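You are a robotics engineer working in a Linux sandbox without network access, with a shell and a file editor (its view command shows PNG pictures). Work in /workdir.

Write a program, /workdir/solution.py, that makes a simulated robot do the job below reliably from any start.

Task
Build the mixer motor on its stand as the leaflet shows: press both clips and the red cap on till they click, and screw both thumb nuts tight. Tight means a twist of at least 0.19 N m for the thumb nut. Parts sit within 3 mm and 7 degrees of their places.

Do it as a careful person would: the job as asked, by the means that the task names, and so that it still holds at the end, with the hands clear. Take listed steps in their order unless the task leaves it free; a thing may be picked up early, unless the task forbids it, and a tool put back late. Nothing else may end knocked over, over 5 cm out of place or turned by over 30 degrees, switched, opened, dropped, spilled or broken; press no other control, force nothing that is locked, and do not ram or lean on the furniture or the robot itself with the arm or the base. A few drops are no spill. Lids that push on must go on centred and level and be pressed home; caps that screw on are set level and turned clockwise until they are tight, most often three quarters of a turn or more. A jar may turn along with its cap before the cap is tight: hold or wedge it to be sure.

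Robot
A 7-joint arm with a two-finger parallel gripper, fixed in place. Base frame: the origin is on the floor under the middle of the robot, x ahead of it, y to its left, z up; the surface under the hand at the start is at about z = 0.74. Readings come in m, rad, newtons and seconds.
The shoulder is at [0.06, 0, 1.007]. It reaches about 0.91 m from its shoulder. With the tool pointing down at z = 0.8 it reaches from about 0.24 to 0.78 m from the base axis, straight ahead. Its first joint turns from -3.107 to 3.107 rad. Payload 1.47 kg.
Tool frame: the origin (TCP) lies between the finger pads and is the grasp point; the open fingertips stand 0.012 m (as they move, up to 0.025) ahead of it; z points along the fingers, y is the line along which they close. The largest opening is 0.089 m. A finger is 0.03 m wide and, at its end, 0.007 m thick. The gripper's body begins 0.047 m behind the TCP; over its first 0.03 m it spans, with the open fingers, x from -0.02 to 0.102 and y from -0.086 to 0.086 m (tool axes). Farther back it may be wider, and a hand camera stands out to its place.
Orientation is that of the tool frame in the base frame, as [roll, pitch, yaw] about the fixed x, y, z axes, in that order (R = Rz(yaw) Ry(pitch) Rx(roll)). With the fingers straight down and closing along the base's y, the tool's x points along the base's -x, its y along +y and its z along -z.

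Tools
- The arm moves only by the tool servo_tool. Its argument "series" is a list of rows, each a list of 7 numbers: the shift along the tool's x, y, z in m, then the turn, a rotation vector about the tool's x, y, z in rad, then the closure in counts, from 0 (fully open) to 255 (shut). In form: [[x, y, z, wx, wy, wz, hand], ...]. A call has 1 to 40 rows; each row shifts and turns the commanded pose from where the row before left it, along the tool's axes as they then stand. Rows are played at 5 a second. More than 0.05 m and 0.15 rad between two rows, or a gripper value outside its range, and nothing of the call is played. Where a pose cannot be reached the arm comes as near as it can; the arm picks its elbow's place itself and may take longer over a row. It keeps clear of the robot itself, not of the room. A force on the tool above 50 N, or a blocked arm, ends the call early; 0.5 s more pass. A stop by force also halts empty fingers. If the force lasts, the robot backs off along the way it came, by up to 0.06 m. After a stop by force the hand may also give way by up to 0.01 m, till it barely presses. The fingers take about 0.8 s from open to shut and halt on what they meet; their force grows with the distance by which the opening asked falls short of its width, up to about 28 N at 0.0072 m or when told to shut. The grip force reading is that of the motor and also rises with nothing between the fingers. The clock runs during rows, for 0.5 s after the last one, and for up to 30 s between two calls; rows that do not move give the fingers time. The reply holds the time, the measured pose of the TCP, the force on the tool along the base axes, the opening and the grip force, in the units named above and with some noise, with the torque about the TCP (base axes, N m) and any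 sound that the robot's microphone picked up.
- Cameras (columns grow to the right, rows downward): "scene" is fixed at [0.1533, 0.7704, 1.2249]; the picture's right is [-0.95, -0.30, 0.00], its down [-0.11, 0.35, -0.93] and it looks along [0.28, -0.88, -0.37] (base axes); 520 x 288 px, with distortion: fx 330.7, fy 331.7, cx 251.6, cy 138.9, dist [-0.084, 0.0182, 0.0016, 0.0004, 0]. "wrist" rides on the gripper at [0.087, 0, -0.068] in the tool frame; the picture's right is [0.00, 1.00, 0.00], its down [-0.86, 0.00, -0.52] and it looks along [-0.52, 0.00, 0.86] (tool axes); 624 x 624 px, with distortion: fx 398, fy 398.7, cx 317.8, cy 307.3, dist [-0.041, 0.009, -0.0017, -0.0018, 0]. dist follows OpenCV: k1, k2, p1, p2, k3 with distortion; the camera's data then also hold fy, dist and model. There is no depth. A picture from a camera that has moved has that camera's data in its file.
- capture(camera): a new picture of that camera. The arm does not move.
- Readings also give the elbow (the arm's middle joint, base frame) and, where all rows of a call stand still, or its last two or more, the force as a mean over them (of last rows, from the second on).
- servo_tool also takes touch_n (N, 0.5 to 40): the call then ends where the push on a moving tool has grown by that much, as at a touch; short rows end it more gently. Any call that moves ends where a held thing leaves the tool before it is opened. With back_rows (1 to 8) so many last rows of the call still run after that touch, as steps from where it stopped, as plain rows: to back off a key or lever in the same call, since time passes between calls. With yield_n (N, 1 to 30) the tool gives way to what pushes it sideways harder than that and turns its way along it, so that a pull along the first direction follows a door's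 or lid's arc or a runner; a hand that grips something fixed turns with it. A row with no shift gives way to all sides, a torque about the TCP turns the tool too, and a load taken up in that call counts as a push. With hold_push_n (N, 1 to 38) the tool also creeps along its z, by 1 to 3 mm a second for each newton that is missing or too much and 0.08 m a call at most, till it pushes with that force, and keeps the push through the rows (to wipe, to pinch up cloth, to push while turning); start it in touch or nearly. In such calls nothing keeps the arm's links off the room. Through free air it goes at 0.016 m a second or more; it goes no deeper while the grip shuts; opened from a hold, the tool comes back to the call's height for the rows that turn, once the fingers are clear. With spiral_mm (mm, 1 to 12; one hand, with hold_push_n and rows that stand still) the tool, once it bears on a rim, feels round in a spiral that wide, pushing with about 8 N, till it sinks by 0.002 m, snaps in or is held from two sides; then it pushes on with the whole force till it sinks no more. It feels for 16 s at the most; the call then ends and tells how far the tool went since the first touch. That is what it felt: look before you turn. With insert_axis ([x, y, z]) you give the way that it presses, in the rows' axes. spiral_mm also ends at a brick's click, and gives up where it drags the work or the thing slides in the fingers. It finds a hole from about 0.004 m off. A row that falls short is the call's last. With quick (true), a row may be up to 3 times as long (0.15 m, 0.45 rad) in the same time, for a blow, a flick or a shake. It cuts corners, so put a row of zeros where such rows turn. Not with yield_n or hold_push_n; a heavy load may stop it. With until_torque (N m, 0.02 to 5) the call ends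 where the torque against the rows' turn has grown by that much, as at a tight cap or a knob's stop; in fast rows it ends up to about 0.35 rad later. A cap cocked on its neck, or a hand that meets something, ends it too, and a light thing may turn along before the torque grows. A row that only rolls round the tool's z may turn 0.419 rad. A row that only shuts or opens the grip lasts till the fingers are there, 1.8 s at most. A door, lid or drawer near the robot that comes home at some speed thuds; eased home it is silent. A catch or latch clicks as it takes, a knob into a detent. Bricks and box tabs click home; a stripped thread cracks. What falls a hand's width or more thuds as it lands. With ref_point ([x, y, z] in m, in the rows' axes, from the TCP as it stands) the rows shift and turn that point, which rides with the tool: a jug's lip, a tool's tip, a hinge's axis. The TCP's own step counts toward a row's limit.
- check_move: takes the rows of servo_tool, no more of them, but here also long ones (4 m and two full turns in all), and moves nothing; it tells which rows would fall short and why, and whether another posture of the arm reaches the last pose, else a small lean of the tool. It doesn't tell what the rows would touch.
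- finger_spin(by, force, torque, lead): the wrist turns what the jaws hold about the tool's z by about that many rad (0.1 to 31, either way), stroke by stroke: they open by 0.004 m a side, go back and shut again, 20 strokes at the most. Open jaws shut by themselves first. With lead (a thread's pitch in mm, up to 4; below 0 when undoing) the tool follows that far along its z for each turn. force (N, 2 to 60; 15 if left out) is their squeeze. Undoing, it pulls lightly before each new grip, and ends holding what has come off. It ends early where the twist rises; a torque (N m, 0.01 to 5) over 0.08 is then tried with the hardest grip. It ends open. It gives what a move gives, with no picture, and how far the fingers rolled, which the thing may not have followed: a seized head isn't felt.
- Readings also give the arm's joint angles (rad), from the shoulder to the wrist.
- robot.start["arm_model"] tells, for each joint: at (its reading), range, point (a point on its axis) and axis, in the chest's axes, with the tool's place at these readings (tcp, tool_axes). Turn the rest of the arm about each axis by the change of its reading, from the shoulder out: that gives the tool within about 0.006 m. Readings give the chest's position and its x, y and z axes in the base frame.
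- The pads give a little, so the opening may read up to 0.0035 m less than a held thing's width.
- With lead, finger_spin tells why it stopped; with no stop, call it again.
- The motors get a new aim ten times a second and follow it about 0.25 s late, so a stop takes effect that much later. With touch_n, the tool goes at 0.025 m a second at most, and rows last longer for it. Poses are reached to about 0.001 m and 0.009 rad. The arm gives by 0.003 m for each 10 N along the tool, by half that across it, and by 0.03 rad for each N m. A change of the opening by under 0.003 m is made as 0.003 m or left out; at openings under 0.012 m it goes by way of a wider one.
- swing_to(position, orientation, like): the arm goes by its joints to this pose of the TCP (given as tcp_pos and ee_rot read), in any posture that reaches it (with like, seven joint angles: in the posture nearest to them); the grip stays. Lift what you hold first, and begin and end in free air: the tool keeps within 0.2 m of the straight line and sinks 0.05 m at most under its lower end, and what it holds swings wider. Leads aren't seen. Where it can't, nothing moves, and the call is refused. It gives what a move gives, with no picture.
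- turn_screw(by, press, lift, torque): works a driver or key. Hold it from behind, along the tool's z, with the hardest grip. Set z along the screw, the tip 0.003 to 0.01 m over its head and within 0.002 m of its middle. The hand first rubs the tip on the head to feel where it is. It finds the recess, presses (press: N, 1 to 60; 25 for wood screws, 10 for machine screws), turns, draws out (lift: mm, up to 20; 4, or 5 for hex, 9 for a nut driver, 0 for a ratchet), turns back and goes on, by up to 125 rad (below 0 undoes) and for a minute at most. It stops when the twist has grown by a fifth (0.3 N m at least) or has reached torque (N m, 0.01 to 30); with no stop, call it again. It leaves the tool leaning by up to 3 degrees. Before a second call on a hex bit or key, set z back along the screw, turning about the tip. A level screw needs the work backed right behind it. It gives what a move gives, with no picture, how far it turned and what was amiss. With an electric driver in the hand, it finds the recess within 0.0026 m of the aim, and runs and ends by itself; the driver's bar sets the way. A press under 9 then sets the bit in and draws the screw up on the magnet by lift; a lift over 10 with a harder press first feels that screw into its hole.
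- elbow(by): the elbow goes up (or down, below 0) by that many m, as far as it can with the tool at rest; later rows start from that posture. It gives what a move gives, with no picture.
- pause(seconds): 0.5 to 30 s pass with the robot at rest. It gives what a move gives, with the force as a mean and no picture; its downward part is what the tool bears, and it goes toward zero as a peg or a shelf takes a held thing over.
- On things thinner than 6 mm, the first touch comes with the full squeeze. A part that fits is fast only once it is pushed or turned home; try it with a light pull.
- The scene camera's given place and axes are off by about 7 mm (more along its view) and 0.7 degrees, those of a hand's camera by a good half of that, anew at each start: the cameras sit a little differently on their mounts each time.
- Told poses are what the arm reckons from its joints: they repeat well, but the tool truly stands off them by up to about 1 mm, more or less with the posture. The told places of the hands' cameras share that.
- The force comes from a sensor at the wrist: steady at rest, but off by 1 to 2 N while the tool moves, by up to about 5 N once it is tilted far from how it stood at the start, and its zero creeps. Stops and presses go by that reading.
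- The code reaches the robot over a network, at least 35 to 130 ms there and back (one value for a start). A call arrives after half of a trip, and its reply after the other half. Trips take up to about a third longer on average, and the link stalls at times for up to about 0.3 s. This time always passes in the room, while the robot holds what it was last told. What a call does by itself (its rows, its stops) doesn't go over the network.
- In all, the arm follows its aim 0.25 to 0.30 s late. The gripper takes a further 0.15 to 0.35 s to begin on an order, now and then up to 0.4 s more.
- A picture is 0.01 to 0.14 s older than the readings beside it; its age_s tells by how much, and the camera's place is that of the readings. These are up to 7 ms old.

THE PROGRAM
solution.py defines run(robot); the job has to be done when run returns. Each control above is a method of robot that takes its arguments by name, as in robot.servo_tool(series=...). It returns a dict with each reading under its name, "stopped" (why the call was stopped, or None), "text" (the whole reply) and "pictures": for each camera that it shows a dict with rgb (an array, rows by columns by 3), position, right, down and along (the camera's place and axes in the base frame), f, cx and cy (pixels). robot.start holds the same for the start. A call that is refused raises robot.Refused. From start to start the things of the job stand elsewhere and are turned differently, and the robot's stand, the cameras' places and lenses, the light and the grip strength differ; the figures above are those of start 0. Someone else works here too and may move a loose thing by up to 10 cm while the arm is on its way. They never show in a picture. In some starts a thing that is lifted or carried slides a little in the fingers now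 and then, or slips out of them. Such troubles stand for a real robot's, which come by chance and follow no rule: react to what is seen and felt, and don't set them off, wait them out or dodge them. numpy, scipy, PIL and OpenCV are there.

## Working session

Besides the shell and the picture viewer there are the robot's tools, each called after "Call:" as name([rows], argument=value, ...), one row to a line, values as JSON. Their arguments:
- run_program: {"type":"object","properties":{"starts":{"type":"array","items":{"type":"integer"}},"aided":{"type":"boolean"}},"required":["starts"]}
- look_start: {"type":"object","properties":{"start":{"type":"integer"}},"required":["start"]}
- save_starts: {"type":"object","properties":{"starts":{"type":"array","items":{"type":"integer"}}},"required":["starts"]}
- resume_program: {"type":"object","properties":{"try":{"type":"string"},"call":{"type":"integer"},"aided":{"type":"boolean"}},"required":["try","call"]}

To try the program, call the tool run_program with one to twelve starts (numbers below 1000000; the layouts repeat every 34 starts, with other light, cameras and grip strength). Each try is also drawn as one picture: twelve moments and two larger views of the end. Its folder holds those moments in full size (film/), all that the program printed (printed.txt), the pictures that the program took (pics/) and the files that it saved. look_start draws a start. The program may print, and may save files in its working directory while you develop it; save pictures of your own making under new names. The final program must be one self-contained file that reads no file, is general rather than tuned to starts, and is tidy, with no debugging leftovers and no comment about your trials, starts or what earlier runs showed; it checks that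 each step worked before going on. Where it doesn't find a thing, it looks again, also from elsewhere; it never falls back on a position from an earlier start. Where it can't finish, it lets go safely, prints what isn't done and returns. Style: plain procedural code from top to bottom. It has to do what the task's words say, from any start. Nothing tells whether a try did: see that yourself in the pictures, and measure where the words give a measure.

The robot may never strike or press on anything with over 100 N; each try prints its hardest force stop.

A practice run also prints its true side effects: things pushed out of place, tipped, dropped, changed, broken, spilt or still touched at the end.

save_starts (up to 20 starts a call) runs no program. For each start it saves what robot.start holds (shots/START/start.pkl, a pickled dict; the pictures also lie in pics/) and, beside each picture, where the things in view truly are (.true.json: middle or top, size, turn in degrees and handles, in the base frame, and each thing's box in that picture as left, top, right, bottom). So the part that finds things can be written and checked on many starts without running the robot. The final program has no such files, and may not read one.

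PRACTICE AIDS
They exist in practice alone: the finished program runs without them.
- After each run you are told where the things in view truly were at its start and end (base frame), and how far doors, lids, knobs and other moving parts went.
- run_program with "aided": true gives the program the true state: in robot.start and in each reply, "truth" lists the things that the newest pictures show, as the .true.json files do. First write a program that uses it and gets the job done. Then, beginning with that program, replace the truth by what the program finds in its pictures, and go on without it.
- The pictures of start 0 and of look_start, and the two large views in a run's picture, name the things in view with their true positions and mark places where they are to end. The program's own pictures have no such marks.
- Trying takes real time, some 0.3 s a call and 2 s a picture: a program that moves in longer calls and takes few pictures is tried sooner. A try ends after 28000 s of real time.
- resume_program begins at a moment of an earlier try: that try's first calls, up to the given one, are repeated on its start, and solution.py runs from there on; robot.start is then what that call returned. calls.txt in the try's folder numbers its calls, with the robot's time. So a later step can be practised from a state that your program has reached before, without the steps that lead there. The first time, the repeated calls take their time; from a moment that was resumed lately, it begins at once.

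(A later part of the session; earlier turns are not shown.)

```bash
cd /workdir && cat src/20_models.py; cat dev.py exp_main.py; cat why.py; ls runs | awk -F_start '{print $0, $2 % 34}' | awk '$2==29'
```

```text
# ---------------------------------------------------------------- shapes of the fixtures, the hand and the parts
# Bench axes: the origin is on the mat under the stand's middle, x runs through the studs, y toward the leaflet.

MAT_HEIGHT = 740.0
STUD, STUD_TOP = 38.0, 148.0
THREAD = 8.0
TWISTS = (0.25, 0.215)  # N m: that to which a nut is tightened, and the least that will do if the fingers slip first
SIDES = (-1, 1)

STAND = shape(
    [box(-65, 65, -45, 45, 0, 6), tube(32, 14, 6, 22), tube(14, 5.4, 6, 16)]
    + [s for k in SIDES for s in (box(k * 29, k * 46, -8, 8, 6, 22), tube(2.9, 0, 22, STUD_TOP, k * STUD))]
    + [tube(4.3, 0, 6, 10, i * 56, j * 36) for i in SIDES for j in SIDES], 2.5)
LABEL = box(-35, 35, -45, -31, 0, 6.3)
BOARD = shape([box(-130, 130, -110, 110, 0, 9), tube(17, 5.3, 9, 27, 85, 62),
               tube(2.5, 0, 9, 18, -95.3, 70), tube(2.5, 0, 9, 18, -35.3, 70)], 4)
LEAFLET = [box(-210, 210, 0, 300, -200, 0)]
LEAFLET_FOOT = Record(solids=[], edged=[], step=5, ways=np.array(([X] * 50 + [Y] * 60) * 2), points=np.array(
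    [p for margin in (0, 7.5) for p in [(x, margin, 0) for x in range(-196, 200, 8)]
     + [(k * (210 - margin), y, 0) for k in SIDES for y in range(10, 250, 8)]], float))
BOARD_NEAR = frame((-245, -35, 0))
LEAFLET_NEAR = frame((20, 92.4, 6.3), rot(X, 60))
MAT_LOW, MAT_HIGH = np.array([-440.0, -205.0]), np.array([440.0, 292.0])

BODY = [box(-21, 27, -50, 50, -75, -47), box(-31, 31, -51, 51, -115, -75), box(-38, 38, -48, 48, -152, -115),
        box(-56, -28, -18, 18, -124, -78), box(68, 107, -15, 15, -100, -63), box(30, 75, -7, 7, -130, -88),
        tube(39, 0, -200, -150), box(-11, 11, -57, -35, -181, -158)]


def tip_ahead(opening):
    """How far the fingertips stand ahead of the TCP; they swing on 55 mm links."""
    return np.sqrt(55 ** 2 - (opening / 2 - 9) ** 2) - 29.9


def fingers(opening):
    y, z = opening / 2, tip_ahead(opening)
    return [s for k in SIDES for s in (box(-15, 15, k * y, k * (y + 6.5), z - 19, z),
                                       box(-15.5, 15.5, k * y, k * (y + 11.5), z - 42, z - 19))]


def linkage(opening):
    y, z = opening / 2, tip_ahead(opening)
    swing = np.arcsin((y - 9) / 55) + 0.515
    corner_y, corner_z = 36 + 54.4 * np.sin(swing), 54.4 * np.cos(swing) - 91
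    return [s for k in SIDES for s in (box(-16, 16, k * y, k * (y + 22), z - 53, z - 39),
                                       box(-16, 16, k * (y + 5), k * (y + 34), z - 70, z - 49),
                                       box(-8, 8, k * 35, k * corner_y, corner_z - 20, corner_z + 14))]


def ears(z0, z1):
    return [s for k in SIDES for s in (tube(7, 3.3, z0, z1, k * STUD), box(k * 28.5, k * 32, -4, 4, z0, z1))]


def grip(centre, across, width, reach, cost=0.0, up=Z, rough=False):
    """A place to pinch: its middle, the line of closing (None: any line across the part's axis) and the width.

    reach gives the half sizes of the faces that the pads may touch, across and along the direction up.
    In a rough grip the part may turn as the fingers shut.
    """
    return Record(centre=np.array(centre, float), across=across, width=width, reach=reach, cost=cost, up=up, rough=rough)


def ring_grips(height, half, rim):
    """Across a ring, over its two ends at the radius rim, and across its ears."""
    return ([grip((0, 0, height / 2), rot(Z, a) @ Y, 59, (0, half), abs(a) / 20) for a in (0, -20, 20, -38, 38, -54, 54)]
            + [grip((0, k * rim, height / 2), Z, height, (3, 1), 6, Y) for k in SIDES]
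            + [grip((k * STUD, 0, height / 2), rot(Z, a) @ Y, 14, (0, half), 4) for k in SIDES for a in (0, -30, 30, -54, 54)])


def kind_of(name, count, solids, colours, spot, rests, grips, round_=False, flips=(), soft=(), poised=(),
            anchor=None, stray=()):
    """A kind of part, described as it stands in the motor.

    colours: all that the part shows; stray: such that it takes on in shade or glare;
    spot: a telling colour, its radius and its heights over the ground; anchor: where on the axis that colour is;
    rests: the part's directions that may point up as it lies; poised: such from which it tips upright when let go;
    flips: half turns that leave it the same.
    """
    model = shape(solids, 1.0 if count > 1 else 1.8, soft)
    top = max(size[5] for _, size in model.solids)
    middle = frame((0, 0, top / 2))
    skin = skin_points(model.solids, 2)
    radius = np.linalg.norm(skin - middle[:3, 3], axis=1).max()
    return Record(name=name, count=count, model=model, top=top, skin=skin, radius=radius, middle=middle[:3, 3],
                  anchor=Z * (anchor or top / 2), colours=colours.split(), stray=stray, spot=spot,
                  grips=grips, round=round_, turns={},
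                  rests=[unit(np.array(up, float)) for up in rests], poised=[unit(np.array(up, float)) for up in poised],
                  same=[np.eye(4)] + [middle @ frame(R=rot(axis, 180)) @ inverse(middle) for axis in flips])


RING_RESTS = [Z, (0.59, 0.81, 0), (0.31, 0.95, 0), Y]
CAP = kind_of("red cap", 1, [tube(20, 17.6, 0, 11), tube(20, 0, 11, 13)], "red", ("red", 19, (10,)), [Z, -Z, X],
              [grip((0, 0, 6.5), None, 40, (0, 6))], True)
CAP_TURNED_OVER = frame(CAP.middle, rot(X, 180)) @ frame(-CAP.middle)
PLATE = kind_of(
    "brush plate", 1,
    [tube(29.4, 12.4, 0, 4)] + ears(0, 4) + [s for k in SIDES for s in (
        tube(7.5, 5.9, 4, 10.5, k * 21.5), box(-8, 8, k * 27, k * 32.4, 0, 4), box(-5.2, 5.2, k * 30.3, k * 31.5, 4, 11.5),
        box(-6.3, -5.2, k * 12.7, k * 31.5, 4, 11.5), box(5.2, 6.3, k * 12.7, k * 31.5, 4, 11.5))],
    "brown copper brass", ("brown", 28, (4,)), [Z, -Z],
    [grip((0, 0, 7.8), Y, 64.8, (6, 3.7))] + [grip((0, k * 22, 7.8), X, 12.6, (9, 3.7), 2) for k in SIDES]
    + [grip((k * 21.5, 0, 7.2), rot(Z, a) @ Y, 15, (0, 3.2), 2) for k in SIDES for a in (0, -30, 30)],
    flips=[Z], poised=[(1, 0, 0.27)])
BAFFLE = kind_of("air baffle", 1, [tube(29.5, 26.7, 0, 30)] + ears(0, 30), "dark", ("dark", 32, (20,)), RING_RESTS,
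                 ring_grips(30, 15, 26), flips=[Z, X, Y])
STATOR = kind_of("stator", 1, [tube(29.4, 19, 9, 45)] + ears(9, 45), "copper dark light", ("dark light copper", 30, (40,)),
                 RING_RESTS, ring_grips(54, 18, 19)[:9], flips=[Z, X, Y],
                 soft=[tube(4, 0, 0, 54, *(rot(Z, a) @ Y * 22 * k)[:2]) for k in SIDES for a in (-45, -22, 0, 22, 45)])
ARMATURE = kind_of(
    "armature", 1,
    [tube(5, 0, 0, 14.5), tube(6.4, 0, 14.5, 22), tube(24.6, 0, 22, 28.5), tube(17.4, 0, 42, 80),
     tube(11, 0, 97, 120.3), tube(6.3, 0, 120.3, 128), tube(5, 0, 128, 139.6)],
    "copper brown dark light", ("copper", 14, (100, 70, 18)), [Z, (1, 0, -0.13)],
    [grip((0, 0, 108.5), None, 22, (0, 11)), grip((0, 0, 61), None, 35, (0, 18), 2)], True,
    soft=[tube(14, 0, 28.5, 42), tube(15.5, 0, 80, 89), tube(10, 0, 89, 97)], anchor=100)
COLLAR = kind_of("collar", 1, [tube(29.6, 26, 0, 18)] + ears(0, 18), "light", ("light", 32, (14,)), RING_RESTS,
                 ring_grips(18, 9, 26), flips=[Z, X, Y], stray=["dark"])
BRIDGE = kind_of(
    "bridge", 1,
    [tube(17, 14, 22, 33), tube(14, 7, 22, 27.5)]
    + [s for k in SIDES for s in (tube(7, 3.3, 0, 27, k * STUD), box(k * 15, k * 33.5, -5.9, 5.9, 22, 27))],
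    "light", ("light", 18, (28, 8)), [Z, -Z, (0, 1, 0.45)],
    [grip((0, 0, 27.5), rot(Z, a) @ Y, 34, (0, 5.5), abs(a) / 20) for a in (0, -22, 22, -33, 33, -45, 45, -53, 53, -62, 62)]
    + [grip((k * STUD, 0, 13.5), rot(Z, a) @ Y, 14, (0, 13), 5) for k in SIDES for a in (0, -30, 30, -60, 60)]
    + [grip((0, 0, 30.5), X, 34, (0, 2.5), 5)] + [grip((k * STUD, 0, 9), X, 14, (0, 9), 5) for k in SIDES],
    flips=[Z], poised=[(0, 1, 0.15)], anchor=25, stray=["dark"])
NUT = kind_of("thumb nut", 2, [tube(12.7, 3.2, 17, 28), tube(6, 3.2, 0, 17)], "brass light", ("brass", 12, (22, 8)),
              [Z, -Z, X, (1, 0, 0.39)], [grip((0, 0, 22.5), None, 25.4, (0, 5.5)), grip((0, 0, 8), None, 12, (0, 8), 1)], True)
BEARING = kind_of("bearing", 2, [tube(13, 11.1, 0, 8), tube(11.1, 7.1, 0.3, 7.7), tube(7.1, 5.1, 0, 8)],
                  "blue light dark", ("blue", 11, (8,)), [Z, X], [grip((0, 0, 4), None, 26, (0, 4))], True, [X])
CLIP = kind_of("clip", 2, [box(-8.8, 8.8, -6.5, 6.5, 11.3, 13)] + [box(k * 7.1, k * 8.8, -6.5, 6.5, 0, 11.3) for k in SIDES],
               "blue", ("blue", 9, (9,)), [Z, -Z, X, Y],
               [grip((0, 0, 6.5), X, 17.6, (6.5, 6.5))] + [grip((k * 8, 0, 6.5), Y, 13, (0.8, 6.5), 1) for k in SIDES], flips=[Z])
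CHOKE = kind_of("choke", 2, [tube(5.3, 0, 2, 16), tube(4.9, 0, 0, 18)],
                "copper brown dark light", ("copper brown dark light", 6.5, (10,)), [Z, X],
                [grip((0, 0, 9), None, 10.6, (0, 9)), grip((0, 0, 9), Z, 18, (3, 3), 3, Y)], True, [X])
BRUSH = kind_of("brush", 2, [box(-3.95, 3.95, -8.4, 8.4, 0, 16)], "dark", ("dark", 8, (10,)), [Z, Y, X],
                [grip((0, 0, 8), X, 8, (8.4, 8)), grip((0, 0, 8), Y, 16.8, (4, 8), 1), grip((0, 0, 8), Z, 16, (4, 8), 3, Y)],
                flips=[Z, X, Y], stray=["light"])
BRUSH_ON_END = frame(BRUSH.middle, rot(X, 90)) @ frame(-BRUSH.middle)
KINDS = [CAP, PLATE, ARMATURE, BAFFLE, STATOR, COLLAR, BRIDGE, NUT, BEARING, CLIP, BRUSH, CHOKE]


def seat_for(kind, x, y, z, fall, host=None):
    """Where a part belongs, how far above that it may be let go, and the kind of part that takes it (None: the stand)."""
    return Record(kind=kind, pose=frame((x, y, z)), fall=fall, host=host)


SEATS = ([seat_for(BEARING, 0, 0, 16, 32), seat_for(ARMATURE, 0, 0, 7, 1, BEARING), seat_for(BAFFLE, 0, 0, 22, 48),
          seat_for(STATOR, 0, 0, 43, 16), seat_for(COLLAR, 0, 0, 88, 4), seat_for(PLATE, 0, 0, 106, 3)]
         + [seat_for(CHOKE, k * 21.5, 0, 110, 2, PLATE) for k in SIDES]
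         + [seat_for(BRUSH, 0, k * 20.5, 110, 2, PLATE) for k in SIDES]
         + [seat_for(CLIP, 0, k * 21.2, 116, 2, PLATE) for k in SIDES]
         + [seat_for(BRIDGE, 0, 0, 110, 3), seat_for(BEARING, 0, 0, 137.5, 4, BRIDGE), seat_for(CAP, 0, 0, 138.5, 2, BRIDGE)]
         + [seat_for(NUT, k * STUD, 0, 137.5, 1) for k in SIDES])


def middle_of(kind, T):
    return apply(T, kind.middle)


def difference(kind, A, B):
    """The distance and the angle between two poses of a part, not counting turns that leave it the same."""
    turns = [(inverse(A) @ B @ S)[:3, :3] for S in kind.same]
    angle = min(between(Z, R[:, 2]) if kind.round else angle_of(R) for R in turns)
    return np.linalg.norm(middle_of(kind, A) - middle_of(kind, B)), angle


"""development wrapper: logs calls, keeps pictures"""
import pickle, time, numpy as np, cv2, os, copy
SKIP=('stops so far','stopped','text','time_s','tcp_pos','ee_rot','contact_force','moment','grip_width','grasp_force','joint angles','elbow',"joints allow a turn about the tool's z of",'chest position','chest axes','truth','pictures')
NAMES={'motor bearing':'bearing','mixer armature':'armature','air baffle':'air baffle','wound stator':'stator','insulating collar':'collar','brush plate':'brush plate','motor brush':'brush','copper choke':'choke','bearing bridge':'bridge','brush clip':'clip','thumb nut':'thumb nut','bearing cap':'red cap'}
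class Wrap:
    def __init__(s,robot,verbose=False,n=0):
        s.r=robot; s.Refused=robot.Refused; s.start=robot.start; s.n=n; s.t0=time.time(); s.verbose=verbose; s.job=None; s.truth=robot.start.get('truth')
        s.hook=lambda *a:None; s.log=open('log.txt','w'); os.makedirs('v',exist_ok=True)
    def keep(s,view):
        j=s.job; d=slim(view)
        if j is not None: d['job']=state(j); d['truth']=s.truth
        pickle.dump(d,open(f'v/{s.n}.pkl','wb'))
    def checkpoint(s,job,name): checkpoint(job,name)
    def miss(s,kind,T):
        import lib
        if not s.truth: return ''
        c=lib.middle_of(kind,T); C=[(lib.apply(s.job.from_base,np.array(t['centre'])*1000),t['tilt']) for t in s.truth if NAMES.get(t['name'])==kind.name]
        if not C: return 'T?'
        p,t=min(C,key=lambda p:np.linalg.norm(p[0]-c)); return 'T'+str(np.round(p-c,1)).replace(' ',',').replace(',,',',').replace('[,','[')+(f' tilt{t}' if t else '')
    def __getattr__(s,name):
        f=getattr(s.r,name)
        def call(**k):
            s.n+=1
            try: r=f(**k)
            except s.Refused as e:
                print(f'[{s.n}] REFUSED {name} {e}',flush=True); raise
            if r.get('truth'): s.truth=r['truth']
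            x={a:b for a,b in r.items() if a not in SKIP}
            o={a:b for a,b in k.items() if a not in('series','like','position','orientation')}
            t=f"[{s.n}] {name} {len(k.get('series',[])) or ''} {o or ''} t={r.get('time_s')} rt={time.time()-s.t0:.0f} p={r.get('tcp_pos')} F={r.get('contact_force')} M={r.get('moment')} w={r.get('grip_width')} g={r.get('grasp_force')} q={r.get('joint angles')} {x or ''}" if name!='capture' else f'[{s.n}] capture'
            print(t,file=s.log,flush=True)
            if s.verbose: print('   ',t,flush=True)
            elif x and name!='capture':
                y={a:b for a,b in x.items() if 'force on the tool changed' not in str(a)+str(b) and a not in('mean force','fingers rolled','strokes')}
                if y: print(f'   [{s.n}] {name}',str(y)[:300],flush=True)
            return r
        return call
def slim(v):
    d={k:x for k,x in vars(v).items() if k not in('tone','rgb','colours','fields')}; d['png']=cv2.imencode('.png',v.rgb)[1]; return d
def fat(d):
    from types import SimpleNamespace
    d=dict(d); rgb=cv2.imdecode(d.pop('png'),1)
    return SimpleNamespace(rgb=rgb,colours=None,fields={},tone=cv2.GaussianBlur(np.sqrt(rgb.astype(np.float32)+12)*20,(0,0),0.7),**d)
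def state(job):
    d={k:v for k,v in vars(job).items() if k not in('robot','floor','reply','parts','held')}
    d['parts']=[{**{k:v for k,v in vars(p).items() if k!='seat'},'kind':p.kind.name} for p in job.parts]
    d['held']=next((i for i,p in enumerate(job.parts) if p is job.held),None)
    return d
def restore(d,robot=None,floor=True):
    import lib
    job=lib.Record(**{'keep_clear':[],**d}); K={k.name:k for k in lib.KINDS}
    job.parts=[lib.Record(**{'sure':0.02,'failed':[],**p,'kind':K[p['kind']]}) for p in d['parts']]
    job.held=None if d['held'] is None else job.parts[d['held']]
    job.robot=robot
    if floor: job.floor=lib.fixture_map(job)
    return job
def checkpoint(job,name):
    pickle.dump((job.robot.n,state(job)),open(f'cp_{name}.pkl','wb')); print(f'== checkpoint {name} at call {job.robot.n}',flush=True)
def start(robot,verbose=False):
    import lib, glob
    if robot.start['time_s']>0.5:
        n,d=pickle.load(open('/workdir/'+open("/workdir/resume.txt").read().split()[0],'rb'))
        n=int((open("/workdir/resume.txt").read().split()+[n])[1]); job=restore(d,Wrap(robot,verbose,n)); lib.note(job,robot.start)
    else: job=lib.begin(Wrap(robot,verbose))
    job.robot.job=job
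    return job
import sys; sys.path.insert(0,'/workdir')
import lib
from lib import *
import dev, traceback
np.set_printoptions(suppress=True,linewidth=200)
TUMBLE=False
SEATTEST=False
ASKEW=True
PLAIN=[(0.3328,0.1099,1.1316),(0.3049,-0.0206,1.1697)]
def tumble(job,kind,rng):
    if job.lost_at: search(job,kind)
    part=next(p for p in job.parts if p.kind is kind)
    if part.pose is None: return True
    ground=obstacles(job,[part]); start=site(job,part,part.pose,ground=ground)
    for spot in free_spots(job,part,ground):
        goal=site(job,part,laid(job,kind,part.pose[:3,:3] if tilt_of(kind,part.pose)<5 else np.eye(3),spot),5.0,ground)
        move=best_move(job,kind,start,goal)
        if move: break
    else: return True
    pick=approach(job,part,move)
    if pick is None: return
    take(job,part,move,pick)
    R=rot(Z,heading(shoulder_way(job,spot))+180+rng.uniform(-30,30))@rot(Y,rng.uniform(*( (5,25) if kind is ARMATURE else (50,80))))@DOWN
    T=frame(spot+Z*(rng.uniform(70,130)+(60 if kind is ARMATURE else 0)),R)
    travel(job,T); job.held=None; part.pose=None; set_fingers(job,90); job.robot.pause(seconds=2)
    job.lost_at.append(spot); rise(job); search(job,kind)
    say(job,'DROPPED',kind.name,None if part.pose is None else (part.pose[2,:3],middle_of(kind,part.pose)-spot,job.robot.miss(kind,part.pose)))
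    return True
def seat_test(job):
    """pretends that each part is lost before and after it is fitted"""
    import lib
    real=lib.work_on; tried=set()
    def wrapped(job,seat):
        n=fitted_count(job)
        if n not in tried and not job.lost_at and not missing(job,seat.kind):
            tried.add(n); ghost=Record(kind=seat.kind,pose=None,fitted=False,doubts=0,moves=0,sure=0.,failed=[]); job.parts.insert(0,ghost); ms=lib.make_sure; lib.make_sure=lambda *a:say(job,'FALSE POSITIVE')
            try: set_fingers(job,90); say(job,'EMPTY',n); fell_in(job,seat)
            finally: job.parts.pop(0); lib.make_sure=ms
        before=[p for p in job.parts if p.fitted]; real(job,seat)
        new=[p for p in job.parts if p.fitted and not any(p is q for q in before)]
        if new:
            p=new[0]; T=p.pose; p.pose,p.fitted=None,False; ms=lib.make_sure
            if seat.kind in MADE_FAST: lib.make_sure=lambda j,a,b,c:ms(j,a,b,True)
            try: set_fingers(job,90); say(job,'FILLED',n); fell_in(job,seat)
            finally:
                if not p.fitted: say(job,'FALSE NEGATIVE')
                p.pose,p.fitted=T,True; lib.make_sure=ms
    lib.work_on=wrapped
def run(robot):
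    job=dev.start(robot)
    try:
        if not job.parts:
            any(attempt(job,survey) for _ in range(2))
            say(job,'SURVEY',[p.kind.name for p in job.parts if p.pose is None])
            if TUMBLE:
                rng=np.random.default_rng(int(abs(robot.start['tcp_pos'][1])*1e4))
                for kind in (ARMATURE,BAFFLE,STATOR,COLLAR,PLATE,BRIDGE,CAP):
                    any(attempt(job,tumble,kind,rng) for _ in range(3))
        if SEATTEST and not any(np.linalg.norm(np.array(robot.start['pictures']['wrist']['position'])-p)<1e-3 for p in PLAIN): seat_test(job)
        if ASKEW:
            rng=np.random.default_rng(int(abs(robot.start['tcp_pos'][1])*1e4)); off=rot(Z,rng.uniform(0,360))@X*rng.uniform(2.6,4); real=lib.insert; used=[]; cs=lib.clear_stand; lib.clear_stand=lambda j,seat:cs(j,seat) if seat is SEATS[0] else [][0]
            def bad(job,place,seat,feel):
                if not seat or used: return real(job,place,seat,feel)
                used.append(1); say(job,'OFFSET',off); move_to(job,shifted(job.aim,off)); lower(job,shifted(place,off-2*Z)); return True
            lib.insert=bad
        build(job)
        attempt(job,stand_back)
    except Exception: traceback.print_exc(file=sys.stdout)
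    say(job,'END',fitted_count(job))
    print(' '*3000+'.')
"""why(job,part): per grip line and lean: '.' no room, 'b' no bite, 'j' no posture, 'a' arm room, 'u' not above, number = cost"""
import lib; from lib import *
def why(job,p,ground=None):
    start=site(job,p,p.pose,ground=ground); P=pinches(p.kind,start.pose); rows={}; real=lib.posture_cost; lib.posture_cost=lambda *a:0
    for x in P:
        c=pinch_costs(job,p.kind,start,x); lean=round(np.degrees(np.arcsin(x.R[2,0])))
        if c.min()==np.inf: t='.'
        else:
            T=frame(x.origins[c.argmin()],x.R); q=posture(job,T)
            t='j' if q is None else 'a' if arm_room(job,start.full,q)<0 else 'u' if posture(job,shifted(T,70*Z),q) is None else f'{c.min():.0f}'
        rows.setdefault((x.grip.width,tuple(x.grip.centre.round().tolist()),round(heading(x.R[:,0]))),[]).append((lean,t))
    lib.posture_cost=real
    print(p.kind.name,middle_of(p.kind,p.pose).round(),'outward',round(heading(shoulder_way(job,p.pose[:3,3]))))
    for k,v in rows.items():
        if any(t!='.' for _,t in v): print(f'{str(k):34s}',' '.join(f'{t:>2s}' for _,t in sorted(v)))
024_start63 29
030_start165 29
034_start267 29
040_start1049 29
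```

```bash
cd /workdir && for r in 024_start63 030_start165 034_start267; do echo == $r; grep -n -i "nut" runs/$r/printed.txt | head -8 | cut -c1-260; done; head -60 runs/040_start1049/calls.txt | cut -c1-150; cat src/50_look.py
```

```text
== 024_start63
8:[21 32s] find thumb nut [0.65 0.78] [[29.0, 86.0, 21.0], [-357.0, -136.0, 23.0]]
14:[21 32s] PLAN thumb nut 6.88 w 12 lean 12 19 lift 0.0 [ 282. -160.   28.]
197:[480 636s] PLAN thumb nut 14.59 w 12 lean 50 40 lift 2.18 [ 212.8  -135.09   12.67]
202:Trying again: the thumb nut has slipped.
203:[498 672s] find thumb nut [0.71] [[282.0, -168.0, 14.0]]
204:[498 672s] PLAN thumb nut 14.59 w 12 lean 50 40 lift 2.18 [ 212.8  -135.09   12.67]
210:[518 710s] PLAN thumb nut 11.21 w 25.4 lean 50 40 lift 0.0 [ 202. -144.    0.]
216:[539 740s] PLAN thumb nut 1.69 w 25.4 lean 0 0 lift 0.0 seat
== 030_start165
8:[21 30s] find thumb nut [0.7  0.82] [[29.0, 87.0, 19.0], [-357.0, -136.0, 24.0]]
15:[21 30s] PLAN thumb nut 8.07 w 12 lean 12 18 lift 0.0 [306. -72.  28.]
205:[478 666s] PLAN thumb nut 16.16 w 25.4 lean 60 30 lift 2.08 [211.53 -37.75  12.67]
211:[499 709s] PLAN thumb nut 11.2 w 25.4 lean 50 40 lift 0.0 [202. -48.   0.]
217:[522 744s] PLAN thumb nut 1.69 w 25.4 lean 0 0 lift 0.0 seat
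234:[554 939s] PLAN thumb nut 1.46 w 25.4 lean 0 0 lift 0.0 seat
== 034_start267
8:[23 32s] find thumb nut [0.7 0.8] [[29.0, 86.0, 20.0], [-357.0, -136.0, 24.0]]
15:[23 32s] PLAN thumb nut 6.94 w 12 lean 12 19 lift 0.0 [306. -72.  28.]
210:[481 733s] PLAN thumb nut 16.6 w 25.4 lean 60 30 lift 2.08 [211.52 -37.73  12.67]
217:[500 775s] PLAN thumb nut 11.2 w 25.4 lean 50 40 lift 0.0 [202. -48.   0.]
224:[519 806s] PLAN thumb nut 1.7 w 25.4 lean 0 0 lift 0.0 seat
241:[551 999s] PLAN thumb nut 1.46 w 25.4 lean 0 0 lift 0.0 seat
1 1.0 s servo_tool
2 4.6 s swing_to
3 4.6 s capture
4 6.7 s swing_to
5 6.7 s capture
6 9.2 s swing_to
7 9.3 s capture
8 12.4 s swing_to
9 12.5 s capture
10 17.9 s swing_to
11 17.9 s capture
12 21.1 s swing_to
13 21.1 s capture
14 23.1 s swing_to
15 23.1 s capture
16 24.6 s swing_to
17 24.7 s capture
18 26.9 s swing_to
19 27.0 s capture
20 28.6 s swing_to
21 28.7 s capture
22 30.4 s swing_to
23 30.4 s capture
24 62.0 s servo_tool
25 65.5 s swing_to
26 71.2 s servo_tool
27 71.3 s capture
28 74.9 s servo_tool
29 75.0 s capture
30 75.9 s servo_tool
31 77.5 s servo_tool
32 78.7 s servo_tool
33 79.9 s servo_tool
34 82.9 s servo_tool
35 84.8 s servo_tool
36 84.8 s capture
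37 86.3 s servo_tool
38 87.1 s servo_tool
39 87.1 s capture
40 88.2 s servo_tool
41 89.3 s servo_tool
42 90.6 s servo_tool
43 91.6 s servo_tool
44 91.6 s capture
45 93.0 s servo_tool
46 94.2 s swing_to
47 95.0 s servo_tool
48 99.4 s servo_tool
49 99.5 s capture
50 101.5 s servo_tool
51 103.0 s servo_tool
52 107.3 s swing_to
53 108.1 s servo_tool
54 108.1 s capture
55 109.5 s servo_tool
56 109.5 s capture
57 110.5 s servo_tool
58 113.0 s servo_tool
59 114.2 s servo_tool
60 115.6 s servo_tool
# ---------------------------------------------------------------- looking at the bench

def place_view(job, view):
    """Sets the camera's pose on the bench, and where the hand hides the view."""
    view.pose = job.from_base @ view.told @ job.mount_error
    view.tool = job.from_base @ view.told @ inverse(job.mount)
    view.blockers = view.hand = [(fingers(view.opening - 0.6) + linkage(view.opening) + BODY[:1], view.tool)]
    return view


def look(job):
    view = make_view(job.robot.capture(camera="wrist")["pictures"]["wrist"])
    view.opening = job.opening
    job.mounts.append(inverse(job.tool) @ job.from_base @ view.told)
    if not job.calibrated:
        job.mount = frame(np.mean(job.mounts, 0)[:3, 3], Rotation.from_matrix(np.array(job.mounts)[:, :3, :3]).mean().as_matrix())
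    place_view(job, view)
    job.robot.keep(view)  #dev
    return view


def view_pose(job, target, distance, facing, lean):
    """The tool's pose that has the target in the middle of the picture.

    The camera stands off the tool toward the heading `facing`; lean swings the fingers that way.
    """
    R = rot(Z, facing + 180) @ rot(Y, lean) @ DOWN
    return frame(target - R @ (job.mount[:3, 3] + distance * job.mount[:3, 2]), R)


def look_from(job, poses):
    """Takes a picture from the first of these poses that is free and in reach. Gives it in a list, or none."""
    ground, points = obstacles(job, [job.held]), load_points(job)
    for T in poses:
        joints = posture(job, T)
        free = joints is not None and arm_room(job, ground, joints) > 10 and height_over(ground(10), apply(T, points)) > 20
        if free and try_travel(job, T, T):
            return [look(job)]
    return []


def look_at(job, target, distance, turns=(0,), leans=(31,)):
    outward = heading(shoulder_way(job, target))
    return look_from(job, (view_pose(job, target, distance + farther, outward + turn, lean)
                           for farther, lean, turn in itertools.product((0, 40, 90), leans, turns)))


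def rebase(job, T, views):
    """Makes the pose T the origin of the bench axes."""
    back = inverse(T)
    job.from_base, job.aim, job.tool = back @ job.from_base, back @ job.aim, back @ job.tool
    for view in views:
        place_view(job, view)


def locate_stand(job):
    """Looks down on the bench from high up, ever farther to the sides, till the stand shows in the middle of a picture."""
    shoulder = shoulder_place(job) * (1, 1, 0)
    ahead = heading(job.tool[:3, 3] - shoulder)
    glide(job, shifted(job.aim, max(390 - job.aim[2, 3], 0) * Z))
    for height, aside in itertools.product((500, 440), (0, -40, 40, -80, 80)):
        way = rot(Z, ahead + aside) @ X
        for _ in range(3):
            T = view_pose(job, shoulder + 500 * way, height, heading(way), 31)
            swing(job, T, posture(job, T))
            view = look(job)
            stand, match = find_stand(view, shoulder)
            if match < 0.45:
                break
            looked, way = way, unit((stand[:3, 3] - shoulder) * (1, 1, 0))
            if between(looked, way) < 15:
                rebase(job, stand, [view])
                return view
    give_up("the stand was not found")


def pad_edges(job, views):
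    """Where the tip and the far edge of each open pad show: their middles on the hand, pixels and normals."""
    y, z = views[0].opening / 2 + 0.4, tip_ahead(views[0].opening)
    camera = Record(**{**vars(views[0]), "pose": job.mount @ job.mount_error})
    tone, steps, found = np.mean([view.tone for view in views], (0, 3)), np.arange(-14, 14, 0.25), []
    for k, (a, b) in itertools.product(SIDES, [((10, y, z - 1.8), (-10, y, z - 1.8)), ((-14.9, y, z - 6), (-14.9, y, z - 30))]):
        P = np.linspace(a, b, 13) * (1, k, 1)
        pixels, normals = edge_pixels(camera, np.eye(4), P, k * unit(P[0] - P[1]))
        profile = sample(tone, pixels[:, None] + normals[:, None] * steps[:, None]).mean(0)
        found.append((P[6], pixels[6] + normals[6] * steps[2 + np.argmax(profile[4:] - profile[:-4])], normals[6]))
    return camera, *map(np.array, zip(*found))


def calibrate(job, views, with_pads):
    """Finds how the wrist camera truly sits, together with the stand's place, from views of the stand."""
    seen, marks = [], STAND.points[::12]
    for view in views:
        if in_picture(view, project(view, (0, 0, 20)), 60):
            T = sweep(STAND, [frame(R=rot(Z, yaw)) for yaw in (-2, 0, 2)], [view], 4 if with_pads else 12, 1.0)[0][1]
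            T, match = fit(STAND, T, [view], (5, 5, 4, 1, 1, 2), (4, 3, 2, 2))
            if match > 0.4:
                seen.append((view, project(view, apply(T, marks))))
    if len(seen) < 3:
        give_up("too few good views of the stand")
    camera, pads, pixels, normals = pad_edges(job, views)

    def misses(x):
        error, stand = nudged(np.eye(4), x[:6]), nudged(np.eye(4), np.r_[x[6:9], 0, 0, x[9]])
        camera.pose = job.mount @ error
        out = [x[:6] / (4, 4, 4, 0.5, 0.5, 0.5), [x[10]]]
        out += [((project(camera, pads) - pixels) * normals).sum(1) * with_pads] * 40
        for view, wanted in seen:
            view.pose = job.from_base @ view.told @ error
            out.append((project(view, apply(stand, marks * (1 + x[10] / 100))) - wanted).ravel())
        return np.concatenate(out)

    x = least_squares(misses, np.zeros(11), loss="soft_l1", f_scale=0.4).x
    job.mount_error, job.calibrated = nudged(np.eye(4), x[:6]), True
    rebase(job, nudged(np.eye(4), np.r_[x[6:9], 0, 0, x[9]]), views)


def stand_views(job):
    return [view for turns, lean in (((0,), 0), ((115, 95), 5), ((-115, -95), 5))
            for view in look_at(job, 50 * Z, 250, turns, (lean, 15))]


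def bench_views(job):
    """Pictures from above that cover the mat."""
    spots = [(-290, -130), (-300, 100), (-60, 0), (280, 90), (280, -130), (0, -150)]
    return [view for x, y in spots for view in look_at(job, np.array([x, y, 0.0]), 300, (0,), (22, 10, 35, 0, 45))]


def begin(robot):
    model = robot.start["arm_model"]
    chest = frame(np.array(robot.start["chest position"]) * 1000)
    arm = Record(chest=chest, at=np.array(model["at"]), limits=np.array(model["range"]),
                 points=np.array(model["point"]) * 1000, axes=unit(np.array(model["axis"])),
                 tool=frame(np.array(model["tcp"]) * 1000,
                            Rotation.from_matrix(np.array(model["tool_axes"]).T).as_matrix()))
    job = Record(robot=robot, arm=arm, from_base=frame(-MAT_HEIGHT * Z), closure=0, held=None, clicked=False,
                 parts=[], lost_at=[], keep_clear=[], board=BOARD_NEAR, leaflet=LEAFLET_NEAR,
                 mount_error=np.eye(4), calibrated=False)
    note(job, robot.start)
    job.aim = job.tool
    job.mount = inverse(job.tool) @ job.from_base @ make_view(robot.start["pictures"]["wrist"]).told
    job.mounts = [job.mount]
    job.floor = fixture_map(job)
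    return job


def views_round(job, place, distance):
    """Two pictures of a place from different sides."""
    return [view for turns in ((25, 0, 60), (-70, -40, 100)) for view in look_at(job, place, distance, turns, (15, 25, 0, 40))]


def all_found(job):
    return all(part.pose is not None for part in job.parts)


def find_all(job, views, least):
    """Finds the parts that the views show clearly, then takes a closer look at what is in doubt."""
    doubtful = find_parts(job, views, SURE)
    if doubtful:
        for place in doubtful[:6]:
            views += views_round(job, place, 190)
        find_parts(job, views, least)


def find_fixtures(job, views):
    job.board = find_fixture(BOARD, job.board, views, 25)
    job.leaflet = find_fixture(LEAFLET_FOOT, job.leaflet, views, 75)
    job.floor = fixture_map(job)


def search(job, kind):
    """Looks for lost parts: where one was lost, then all over the bench, then closer and from other sides."""
    set_fingers(job, 90)
    near = [view for place in job.lost_at for view in views_round(job, place, 260)]
    job.lost_at = []
    if near:
        forget_moved(job, near)
        find_all(job, near, SURE)
    in_doubt = any(part.kind is kind and part.doubts > 1 for part in loose_parts(job))
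    if all_found(job) and not in_doubt or not near and not missing(job, kind):
        return
    views = bench_views(job)
    find_fixtures(job, views)
    forget_moved(job, views)
    find_all(job, views, SURE - 0.06)
    grid = itertools.product((-340, -170, 0, 170, 340), (-130, 30))
    corners = [(-320, 200), (-230, 220), (-250, -50), (-80, 30), (80, 30), (250, -50), (270, 220), (350, 200)]
    for turns, spots in (((70, 40, 0), grid), ((-70, -40, 0), corners)):
        if missing(job, kind):
            views += [view for x, y in spots for view in look_at(job, np.array([x, y, 0.0]), 230, turns, (15, 30, 0, 45))]
            find_all(job, views, LIKELY)


def missing(job, kind):
    """Tells whether no loose part of a kind has a known place."""
    return not any(p.kind is kind and not p.fitted and p.pose is not None for p in job.parts)


def survey(job):
    """Finds the stand, the board, the leaflet and the parts. Tells that it got through."""
    views = [locate_stand(job)] + stand_views(job)
    bench = bench_views(job)
    views += bench
    for with_pads in (False, True):
        calibrate(job, views, with_pads)
    job.mat = mat_colour(bench)
    find_fixtures(job, views)
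    job.parts = [Record(kind=kind, pose=None, fitted=False, doubts=0, moves=0, sure=0.0, failed=[])
                 for kind in KINDS for _ in range(kind.count)]
    find_all(job, views, SURE - 0.06)
    return True
```

```bash
cd /workdir && cat src/45_find.py; ls runs/040_start1049/pics | head -5; cat runs/040_start1049/pics/*0_wrist.json | head -c 700
```

```text
# ---------------------------------------------------------------- finding the parts in pictures

# Hues as the logarithms of red and of blue over green, counted from the hue of the mat.
HUES = {"ground": [(-0.02, -0.02), (0.01, 0.01), (0.1, -0.08), (0.2, -0.12), (0.29, -0.15), (0.33, -0.24)],
        "light": [(0.12, 0.09), (0.13, 0.02), (0.1, 0.18), (0.2, 0.08)],
        "brown": [(0.32, 0.02), (0.42, -0.04), (0.52, -0.13)],
        "copper": [(0.55, -0.3), (0.7, -0.55), (0.8, -0.8)],
        "brass": [(0.14, -0.3), (0.15, -0.55), (0.35, -0.6), (0.5, -1.0)],
        "red": [(0.75, 0.02), (1.0, -0.05)],
        "blue": [(-0.02, 0.33), (-0.2, 0.3), (-0.25, 0.55)],
        "dark": []}
COLOURS = list(HUES)
ROOM_COLOURS = ("dark", "light", "blue")
SURE, LIKELY = 0.54, 0.42


def mat_colour(views):
    x, y = np.meshgrid(np.arange(-100, 420, 10), np.arange(-190, 80, 10))
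    P = np.c_[x.ravel(), y.ravel(), 0 * x.ravel()]
    return np.median(np.vstack([sample(v.rgb, project(v, P)[unblocked(v, P)]) for v in views]), 0)


def colour_map(job, view):
    """The number of each pixel's colour."""
    if view.colours is None:
        level = np.log((cv2.GaussianBlur(view.rgb.astype(np.float32), (0, 0), 0.9) + 10) / (job.mat + 10).astype(np.float32))
        red, blue = level[..., 0] - level[..., 1], level[..., 2] - level[..., 1]
        line = np.arange(-128, 128) / 100
        table = np.argmin([np.min([np.hypot(line[:, None] - u, line - v) for u, v in hues], 0)
                           for hues in HUES.values() if hues], 0).astype(np.uint8)
        view.colours = table[tuple((hue * 100 + 128.5).clip(0, 255).astype(np.uint8) for hue in (red, blue))]
        grey = view.colours == COLOURS.index("light")
        shade = cv2.morphologyEx(np.ascontiguousarray(level[..., 1]), cv2.MORPH_CLOSE, np.ones((91, 91)))
        black = (view.colours == COLOURS.index("ground")) & (level[..., 1] < np.minimum(shade - 0.4, -0.9)) & (red < 0.2)
        view.colours[black | grey & (level[..., 1] < -0.15)] = COLOURS.index("dark")
    return view.colours


def coloured(numbers, names):
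    return np.isin(np.arange(len(COLOURS)), [COLOURS.index(name) for name in names])[numbers]


def hull_of(solid):
    """Points whose hull encloses a solid."""
    kind, (a, b, c, d, z0, z1) = solid
    if kind == "box":
        along = [np.linspace(low, high, int((high - low) / 40) + 2) for low, high in ((a, b), (c, d), (z0, z1))]
        return np.array(list(itertools.product(*along)))
    return np.array([(a + c * np.cos(t), b + c * np.sin(t), z) for t in np.arange(16) * np.pi / 8 for z in (z0, z1)])


def known_things(job, view, without):
    """All that is known to stand in the view, apart from the flat ground, as solids with their poses."""
    stand = [LABEL] + ([] if any(q is STAND for q in without) else STAND.solids[1:])
    return (view.hand + [(stand, np.eye(4)), (BOARD.solids[1:], job.board), (LEAFLET, job.leaflet)]
            + [(p.kind.model.solids, view.tool @ job.in_hand if p is job.held else p.pose)
               for p in job.parts if p.pose is not None and not any(p is q for q in without)])


def aimed(job, view, centre, radius, without=()):
    """A copy of the view whose blockers are the known solids near its line of sight to a ball."""
    eye, near = view.pose[:3, 3], []
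    share = np.linspace(0.1, 1.6, 61)
    along, room = eye + share[:, None] * (centre - eye), radius * share + 0.013 * np.linalg.norm(centre - eye)
    for solids, T in known_things(job, view, without):
        near.append(([s for s in solids if np.any(distance_to([s], apply(inverse(T), along)) < room)], T))
    colour_map(job, view)
    return Record(**{**vars(view), "blockers": [pair for pair in near if pair[0]]})


def best_views(job, views, centre, radius, without=(), most=3):
    """The nearest views that show a ball well."""
    ball = centre + 0.6 * radius * np.vstack([np.eye(3), -np.eye(3)[:2], np.zeros((2, 3))])
    shown = [aimed(job, v, centre, 1.3 * radius + 8, without) for v in views if in_picture(v, project(v, centre), 12)]
    shares = [unblocked(v, ball).mean() for v in shown]
    worth = [share ** 2 / np.linalg.norm(v.pose[:3, 3] - centre) * (share > 0.4) for v, share in zip(shown, shares)]
    return [shown[i] for i in np.argsort(worth)[::-1][:most] if worth[i] > 0]


def backdrop(view, points):
    """Where the sight lines through points meet the bench's level, and whether that is on the mat."""
    eye = view.pose[:3, 3]
    ground = eye + (points - eye) * (eye[2] / np.maximum(eye[2] - points[..., 2:], 1))
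    return ground, np.all((ground[..., :2] > MAT_LOW + 3) & (ground[..., :2] < MAT_HIGH - 3), -1)


def overlap(kind, T, views):
    """How well the part's outline covers the pixels of its colours there: from 0 to 1."""
    centre, back, both, either, telling = middle_of(kind, T), inverse(T), 0, 20, 0
    u, v = np.meshgrid(*[np.linspace(-1, 1, 35)] * 2)
    disc = np.dstack([u, v])[np.hypot(u, v) <= 1] * (kind.radius + 3)
    for view in views:
        eye = view.pose[:3, 3]
        P = centre + disc @ turn_onto(Z, centre - eye)[:, :2].T
        P = P[unblocked(view, P)]
        inside = hidden(kind.model.solids, apply(back, P + unit(P - eye) * kind.radius), apply(back, eye))
        ground, on_mat = backdrop(view, P)
        at = np.rint(project(view, P)).astype(int)
        numbers = view.colours[at[:, 1], at[:, 0]]
        painted = coloured(numbers, kind.colours) | inside & coloured(numbers, kind.stray)
        counted = on_mat & unblocked(view, ground) | inside & (kind.colours[0] not in ROOM_COLOURS)
        both += np.sum(painted & inside & counted)
        either += np.sum((painted | inside) & counted) + 0.2 * np.sum(inside & ~counted)
        telling += np.sum(coloured(numbers, kind.colours[:1]) & inside)
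    return both / either * np.clip(telling / (0.06 * either), 0.4 * (kind is CHOKE), 1)


def likely_spots(job, kind, views, without=()):
    """Places where the views agree on a patch of the part's telling colour, the clearest first."""
    names, radius, heights = kind.spot
    cell = 2.0 if radius < 15 else 4.0
    x, y = np.meshgrid(*(np.arange(low - 20, high + 20, cell) for low, high in zip(MAT_LOW, MAT_HIGH)))
    level = job.floor[(x - MAP_LOW[0]).astype(int), (y - MAP_LOW[1]).astype(int)]
    line = np.arange(-round(1.7 * radius / cell), round(1.7 * radius / cell) + 1) * cell
    r = np.hypot(line[:, None], line)
    inner, outer = ((part / part.sum()).astype(np.float32) for part in (r <= radius, (r > 1.25 * radius) & (r <= line[-1])))
    paints = []
    for view in views:
        paint = np.dstack([coloured(colour_map(job, view), names.split()), np.ones(view.rgb.shape[:2])]).astype(np.float32)
        for solids, T in known_things(job, view, without):
            for solid in solids if solids is not LEAFLET or kind.top < 100 else ():
                corners = np.maximum(apply(T, hull_of(solid)), (-np.inf, -np.inf, 0))
                corners = corners[(corners - view.pose[:3, 3]) @ view.pose[:3, 2] > 10]
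                if len(corners):
                    cv2.fillConvexPoly(paint, cv2.convexHull(np.rint(project(view, corners)).astype(np.int32)), (0, 0))
        paints.append(paint)
    found = []
    for height in heights:
        places = np.dstack([x, y, np.where(level < 13, level, 0) + height]).astype(np.float32)
        total = np.zeros(x.shape + (2,), np.float32)
        for view, paint in zip(views, paints):
            pixels = project(view, places)
            telling = backdrop(view, places)[1] | (names.split()[0] not in ROOM_COLOURS)
            total += sample(paint, pixels) * (in_picture(view, pixels) & telling)[..., None]
        within, round_it = cv2.filter2D(total, -1, inner), cv2.filter2D(total, -1, outer)
        glow = within[..., 0] / (within[..., 1] + 0.5) - round_it[..., 0] / (round_it[..., 1] + 0.2)
        glow[(level > places[..., 2]) | (np.abs(x) > MAT_HIGH[0] + 5) | (y < MAT_LOW[1] - 5)] = 0
        peaks = (glow == cv2.dilate(glow, (r <= radius + 4).astype(np.uint8))) & (glow > 0.06)
        found += zip(glow[peaks], places[peaks].astype(float))
    spots = []
    for _, place in sorted(found, key=lambda pair: -pair[0]):
        if all(np.linalg.norm((place - other)[:2]) > radius for other in spots):
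            spots.append(place)
    return spots


def laid(job, kind, R, place):
    """The part turned by R, with its anchor over a place, lowered onto the fixtures."""
    T = frame(place - R @ kind.anchor, R)
    return shifted(T, -height_over(job.floor, apply(T, kind.skin)) * Z)


def lying_turns(kind, tilts):
    """The different ways in which a part may be turned, as it lies flat or is tilted from that."""
    step = np.clip(170 / kind.radius, 4, 15)
    kept, marks = kind.turns.setdefault(tilts, []), np.zeros((0, 3, 3))
    if kept:
        return kept
    for tilt, up in itertools.product(tilts, kind.rests[:1 if any(tilts) and kind.radius > 25 else None]):
        for side, yaw in itertools.product(range(0, 360, 15) if tilt else (0,), np.arange(0, 360, 15 if tilt else step)):
            R = rot(rot(Z, side) @ X, tilt) @ rot(Z, yaw) @ turn_onto(up, Z)
            alike = marks[:, :, 2] @ R[:, 2] if kind.round else (np.einsum("nij,ij->n", marks, R) - 1) / 2
            if not np.any(alike > np.cos(np.radians((1.2 * step + 3 if kind.round else 24) if tilt else 0.9 * step))):
                kept.append(R)
                marks = np.concatenate([marks, [R @ S[:3, :3] for S in kind.same]])
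    return kept


def settled(job, kind, T, views):
    """Fits a part near the pose T, lying flat if it nearly does. Gives a score from 0 to 1, and the pose."""
    T, match = fit(kind.model, T, views, (3, 3, 2, 12, 12, 12), (4, 3, 3, 2, 2, 2), pivot=kind.middle)
    results = [(np.sqrt(match * overlap(kind, T, views)) - 0.03, T)]
    for up, S in itertools.product(kind.rests, kind.same):
        up = S[:3, :3] @ up
        if kind.round:
            up = rot(Z, heading(T[2, :3])) @ np.array([np.hypot(up[0], up[1]), 0, up[2]])
        if between(T[:3, :3] @ up, Z) < 12:
            flat = laid(job, kind, turn_onto(T[:3, :3] @ up, Z) @ T[:3, :3], apply(T, kind.anchor))
            flat, match = fit(kind.model, flat, views, (2, 2, 0.5, 0, 0, 8), (3, 2, 2), pivot=kind.middle)
            results.append((np.sqrt(match * overlap(kind, flat, views)), flat))
            break
    return max(results, key=lambda pair: pair[0])


def pose_near(job, kind, place, views, turns, radius):
    """The best of the given turns for a part near a place, as (score, pose)."""
    poses = [laid(job, kind, R, place) for R in turns]
    poses = [T for T in poses if apply(T, kind.skin)[:, 2].min() < 23]
    tried = sweep(kind.model, poses, views, radius, 1.0 if radius < 10 else 1.5, 1.2)[:12]
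    tried = sorted(tried, key=lambda pair: -pair[0] - overlap(kind, pair[1], views))
    best = []
    for _, T in tried:
        if len(best) < 3 and all(difference(kind, T, other)[1] > 20 for other in best):
            best.append(T)
    return max([settled(job, kind, T, views) for T in best] + [(0.0, None)], key=lambda pair: pair[0])


def find_fixture(model, near, views, spread):
    """Finds the board or the leaflet round its usual place by its outline."""
    shown = sorted(views, key=lambda view: -len(seen_edges(model, near, view)[0]))[:4]
    poses = [frame(near[:3, 3] + (x, y, 0), rot(Z, yaw) @ near[:3, :3]) for yaw in np.arange(-7.5, 8, 1.5)
             for x in range(-spread, spread + 1, 25) for y in (-25, 0, 25)]
    fits = [fit(model, T, shown, (5, 5, 0.5, 0, 0, 2)) for _, T in sweep(model, poses, shown, 18, 2, 1.5)[:4]]
    return max(fits, key=lambda pair: pair[1])[0]


def best_pose(job, part, place, views, radius):
    """The part's pose near a place: lying flat, or else leaning on something. Gives (score, pose)."""
    kind = part.kind
    shown = best_views(job, views, place, kind.radius, [part])
    if not shown:
        return 0.0, None
    turns, best = lying_turns(kind, (0,)), (0.0, None)
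    for some in ([R for R in turns if R[2, 2] > 0.99], [R for R in turns if R[2, 2] <= 0.99]) if kind.radius > 25 else [turns]:
        if best[0] < SURE + 0.05:
            best = max(best, pose_near(job, kind, place, shown, some, radius), key=lambda pair: pair[0])
    i, j = (place[:2] - MAP_LOW).astype(int)
    reach = int(kind.radius + 4)
    uneven = np.ptp(job.floor[i - reach:i + reach, j - reach:j + reach]) > 2
    if (best[0] > 0.25 or kind is ARMATURE) and best[0] < (0.8 if uneven else SURE):
        best = max(best, pose_near(job, kind, place, shown, lying_turns(kind, (22, 43)), radius), key=lambda pair: pair[0])
    return best


def stands_free(job, part, T):
    """Tells whether a part at T would be neither in nor under another known part."""
    others = [(p.kind, p.pose) for p in job.parts if p.pose is not None and p is not part and p is not job.held]
    mine, sky = apply(T, part.kind.skin[::3]), T[:3, 3] + 9999 * Z
    return all(np.linalg.norm(middle_of(part.kind, T) - middle_of(kind, other)) > 0.4 * min(kind.radius, part.kind.radius)
               and np.mean(hidden(kind.model.solids, apply(inverse(other), mine), apply(inverse(other), sky))) < 0.3
               for kind, other in others)


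def find_parts(job, views, least):
    """Looks in the views for all parts whose place is not known. Gives the places that fell short of the least score."""
    doubtful = []
    for kind in KINDS:
        missing = [part for part in job.parts if part.kind is kind and part.pose is None]
        found = []
        for place in likely_spots(job, kind, views)[:len(missing) + 4] if missing else ():
            found.append(best_pose(job, missing[0], place, views, 0.3 * kind.spot[1] + 5))
            if sum(score > SURE for score, _ in found) >= len(missing):
                break
        if missing: say(job, "find", kind.name, np.array([score for score, _ in found]), [middle_of(kind, T).round().tolist() for s, T in found if s > 0.4])  #dev
        for score, T in sorted(found, key=lambda pair: -pair[0])[:len(missing) + 1]:
            if missing and score > 0.25 and stands_free(job, missing[0], T):
                if score > least:
                    part = missing.pop(0)
                    part.pose, part.sure = T, 0.02
                    if kind is BRUSH and abs(T[2, 1]) > 0.7:
                        part.pose = T @ BRUSH_ON_END
                else:
                    doubtful.append(middle_of(kind, T))
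    return doubtful


def forget_moved(job, views):
    """Forgets the place of each loose part that the views should show there, but don't."""
    for part in job.parts:
        if part.pose is not None and not part.fitted and part is not job.held:
            shown = best_views(job, views, middle_of(part.kind, part.pose), part.kind.radius, [part])
            if shown and settled(job, part.kind, sweep(part.kind.model, [part.pose], shown, 2, 1)[0][1], shown)[0] < 0.3:
                say(job, "forget", part.kind.name)  #dev
                part.pose = None


000_scene.json
000_scene.png
000_wrist.json
000_wrist.png
003_wrist.json
{"position": [0.3029, 0.0358, 1.2052], "right": [0.0011, 1.0, 0.0004], "down": [0.8557, -0.0011, 0.5176], "along": [0.5176, -0.0002, -0.8557], "f": 398.0, "cx": 317.8, "cy": 307.3, "fy": 398.7, "dist": [-0.041, 0.009, -0.0017, -0.0018, 0], "model": "radial", "age_s": 0.071}{"position": [0.5542, 0.1591, 0.9821], "right": [-0.706, -0.7082, -0.0044], "down": [-0.6188, 0.6138, 0.4902], "along": [-0.3445, 0.3489, -0.8716], "f": 398.0, "cx": 317.8, "cy": 307.3, "fy": 398.7, "dist": [-0.041, 0.009, -0.0017, -0.0018, 0], "model": "radial", "age_s": 0.094}{"position": [0.5918, 0.1202, 1.0147], "right": [-0.7074, -0.7069, -0.0018], "down": [-0.6338, 0.6332, 0.4443], "along": [-0.313, 0.3154, -0.8959],
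```

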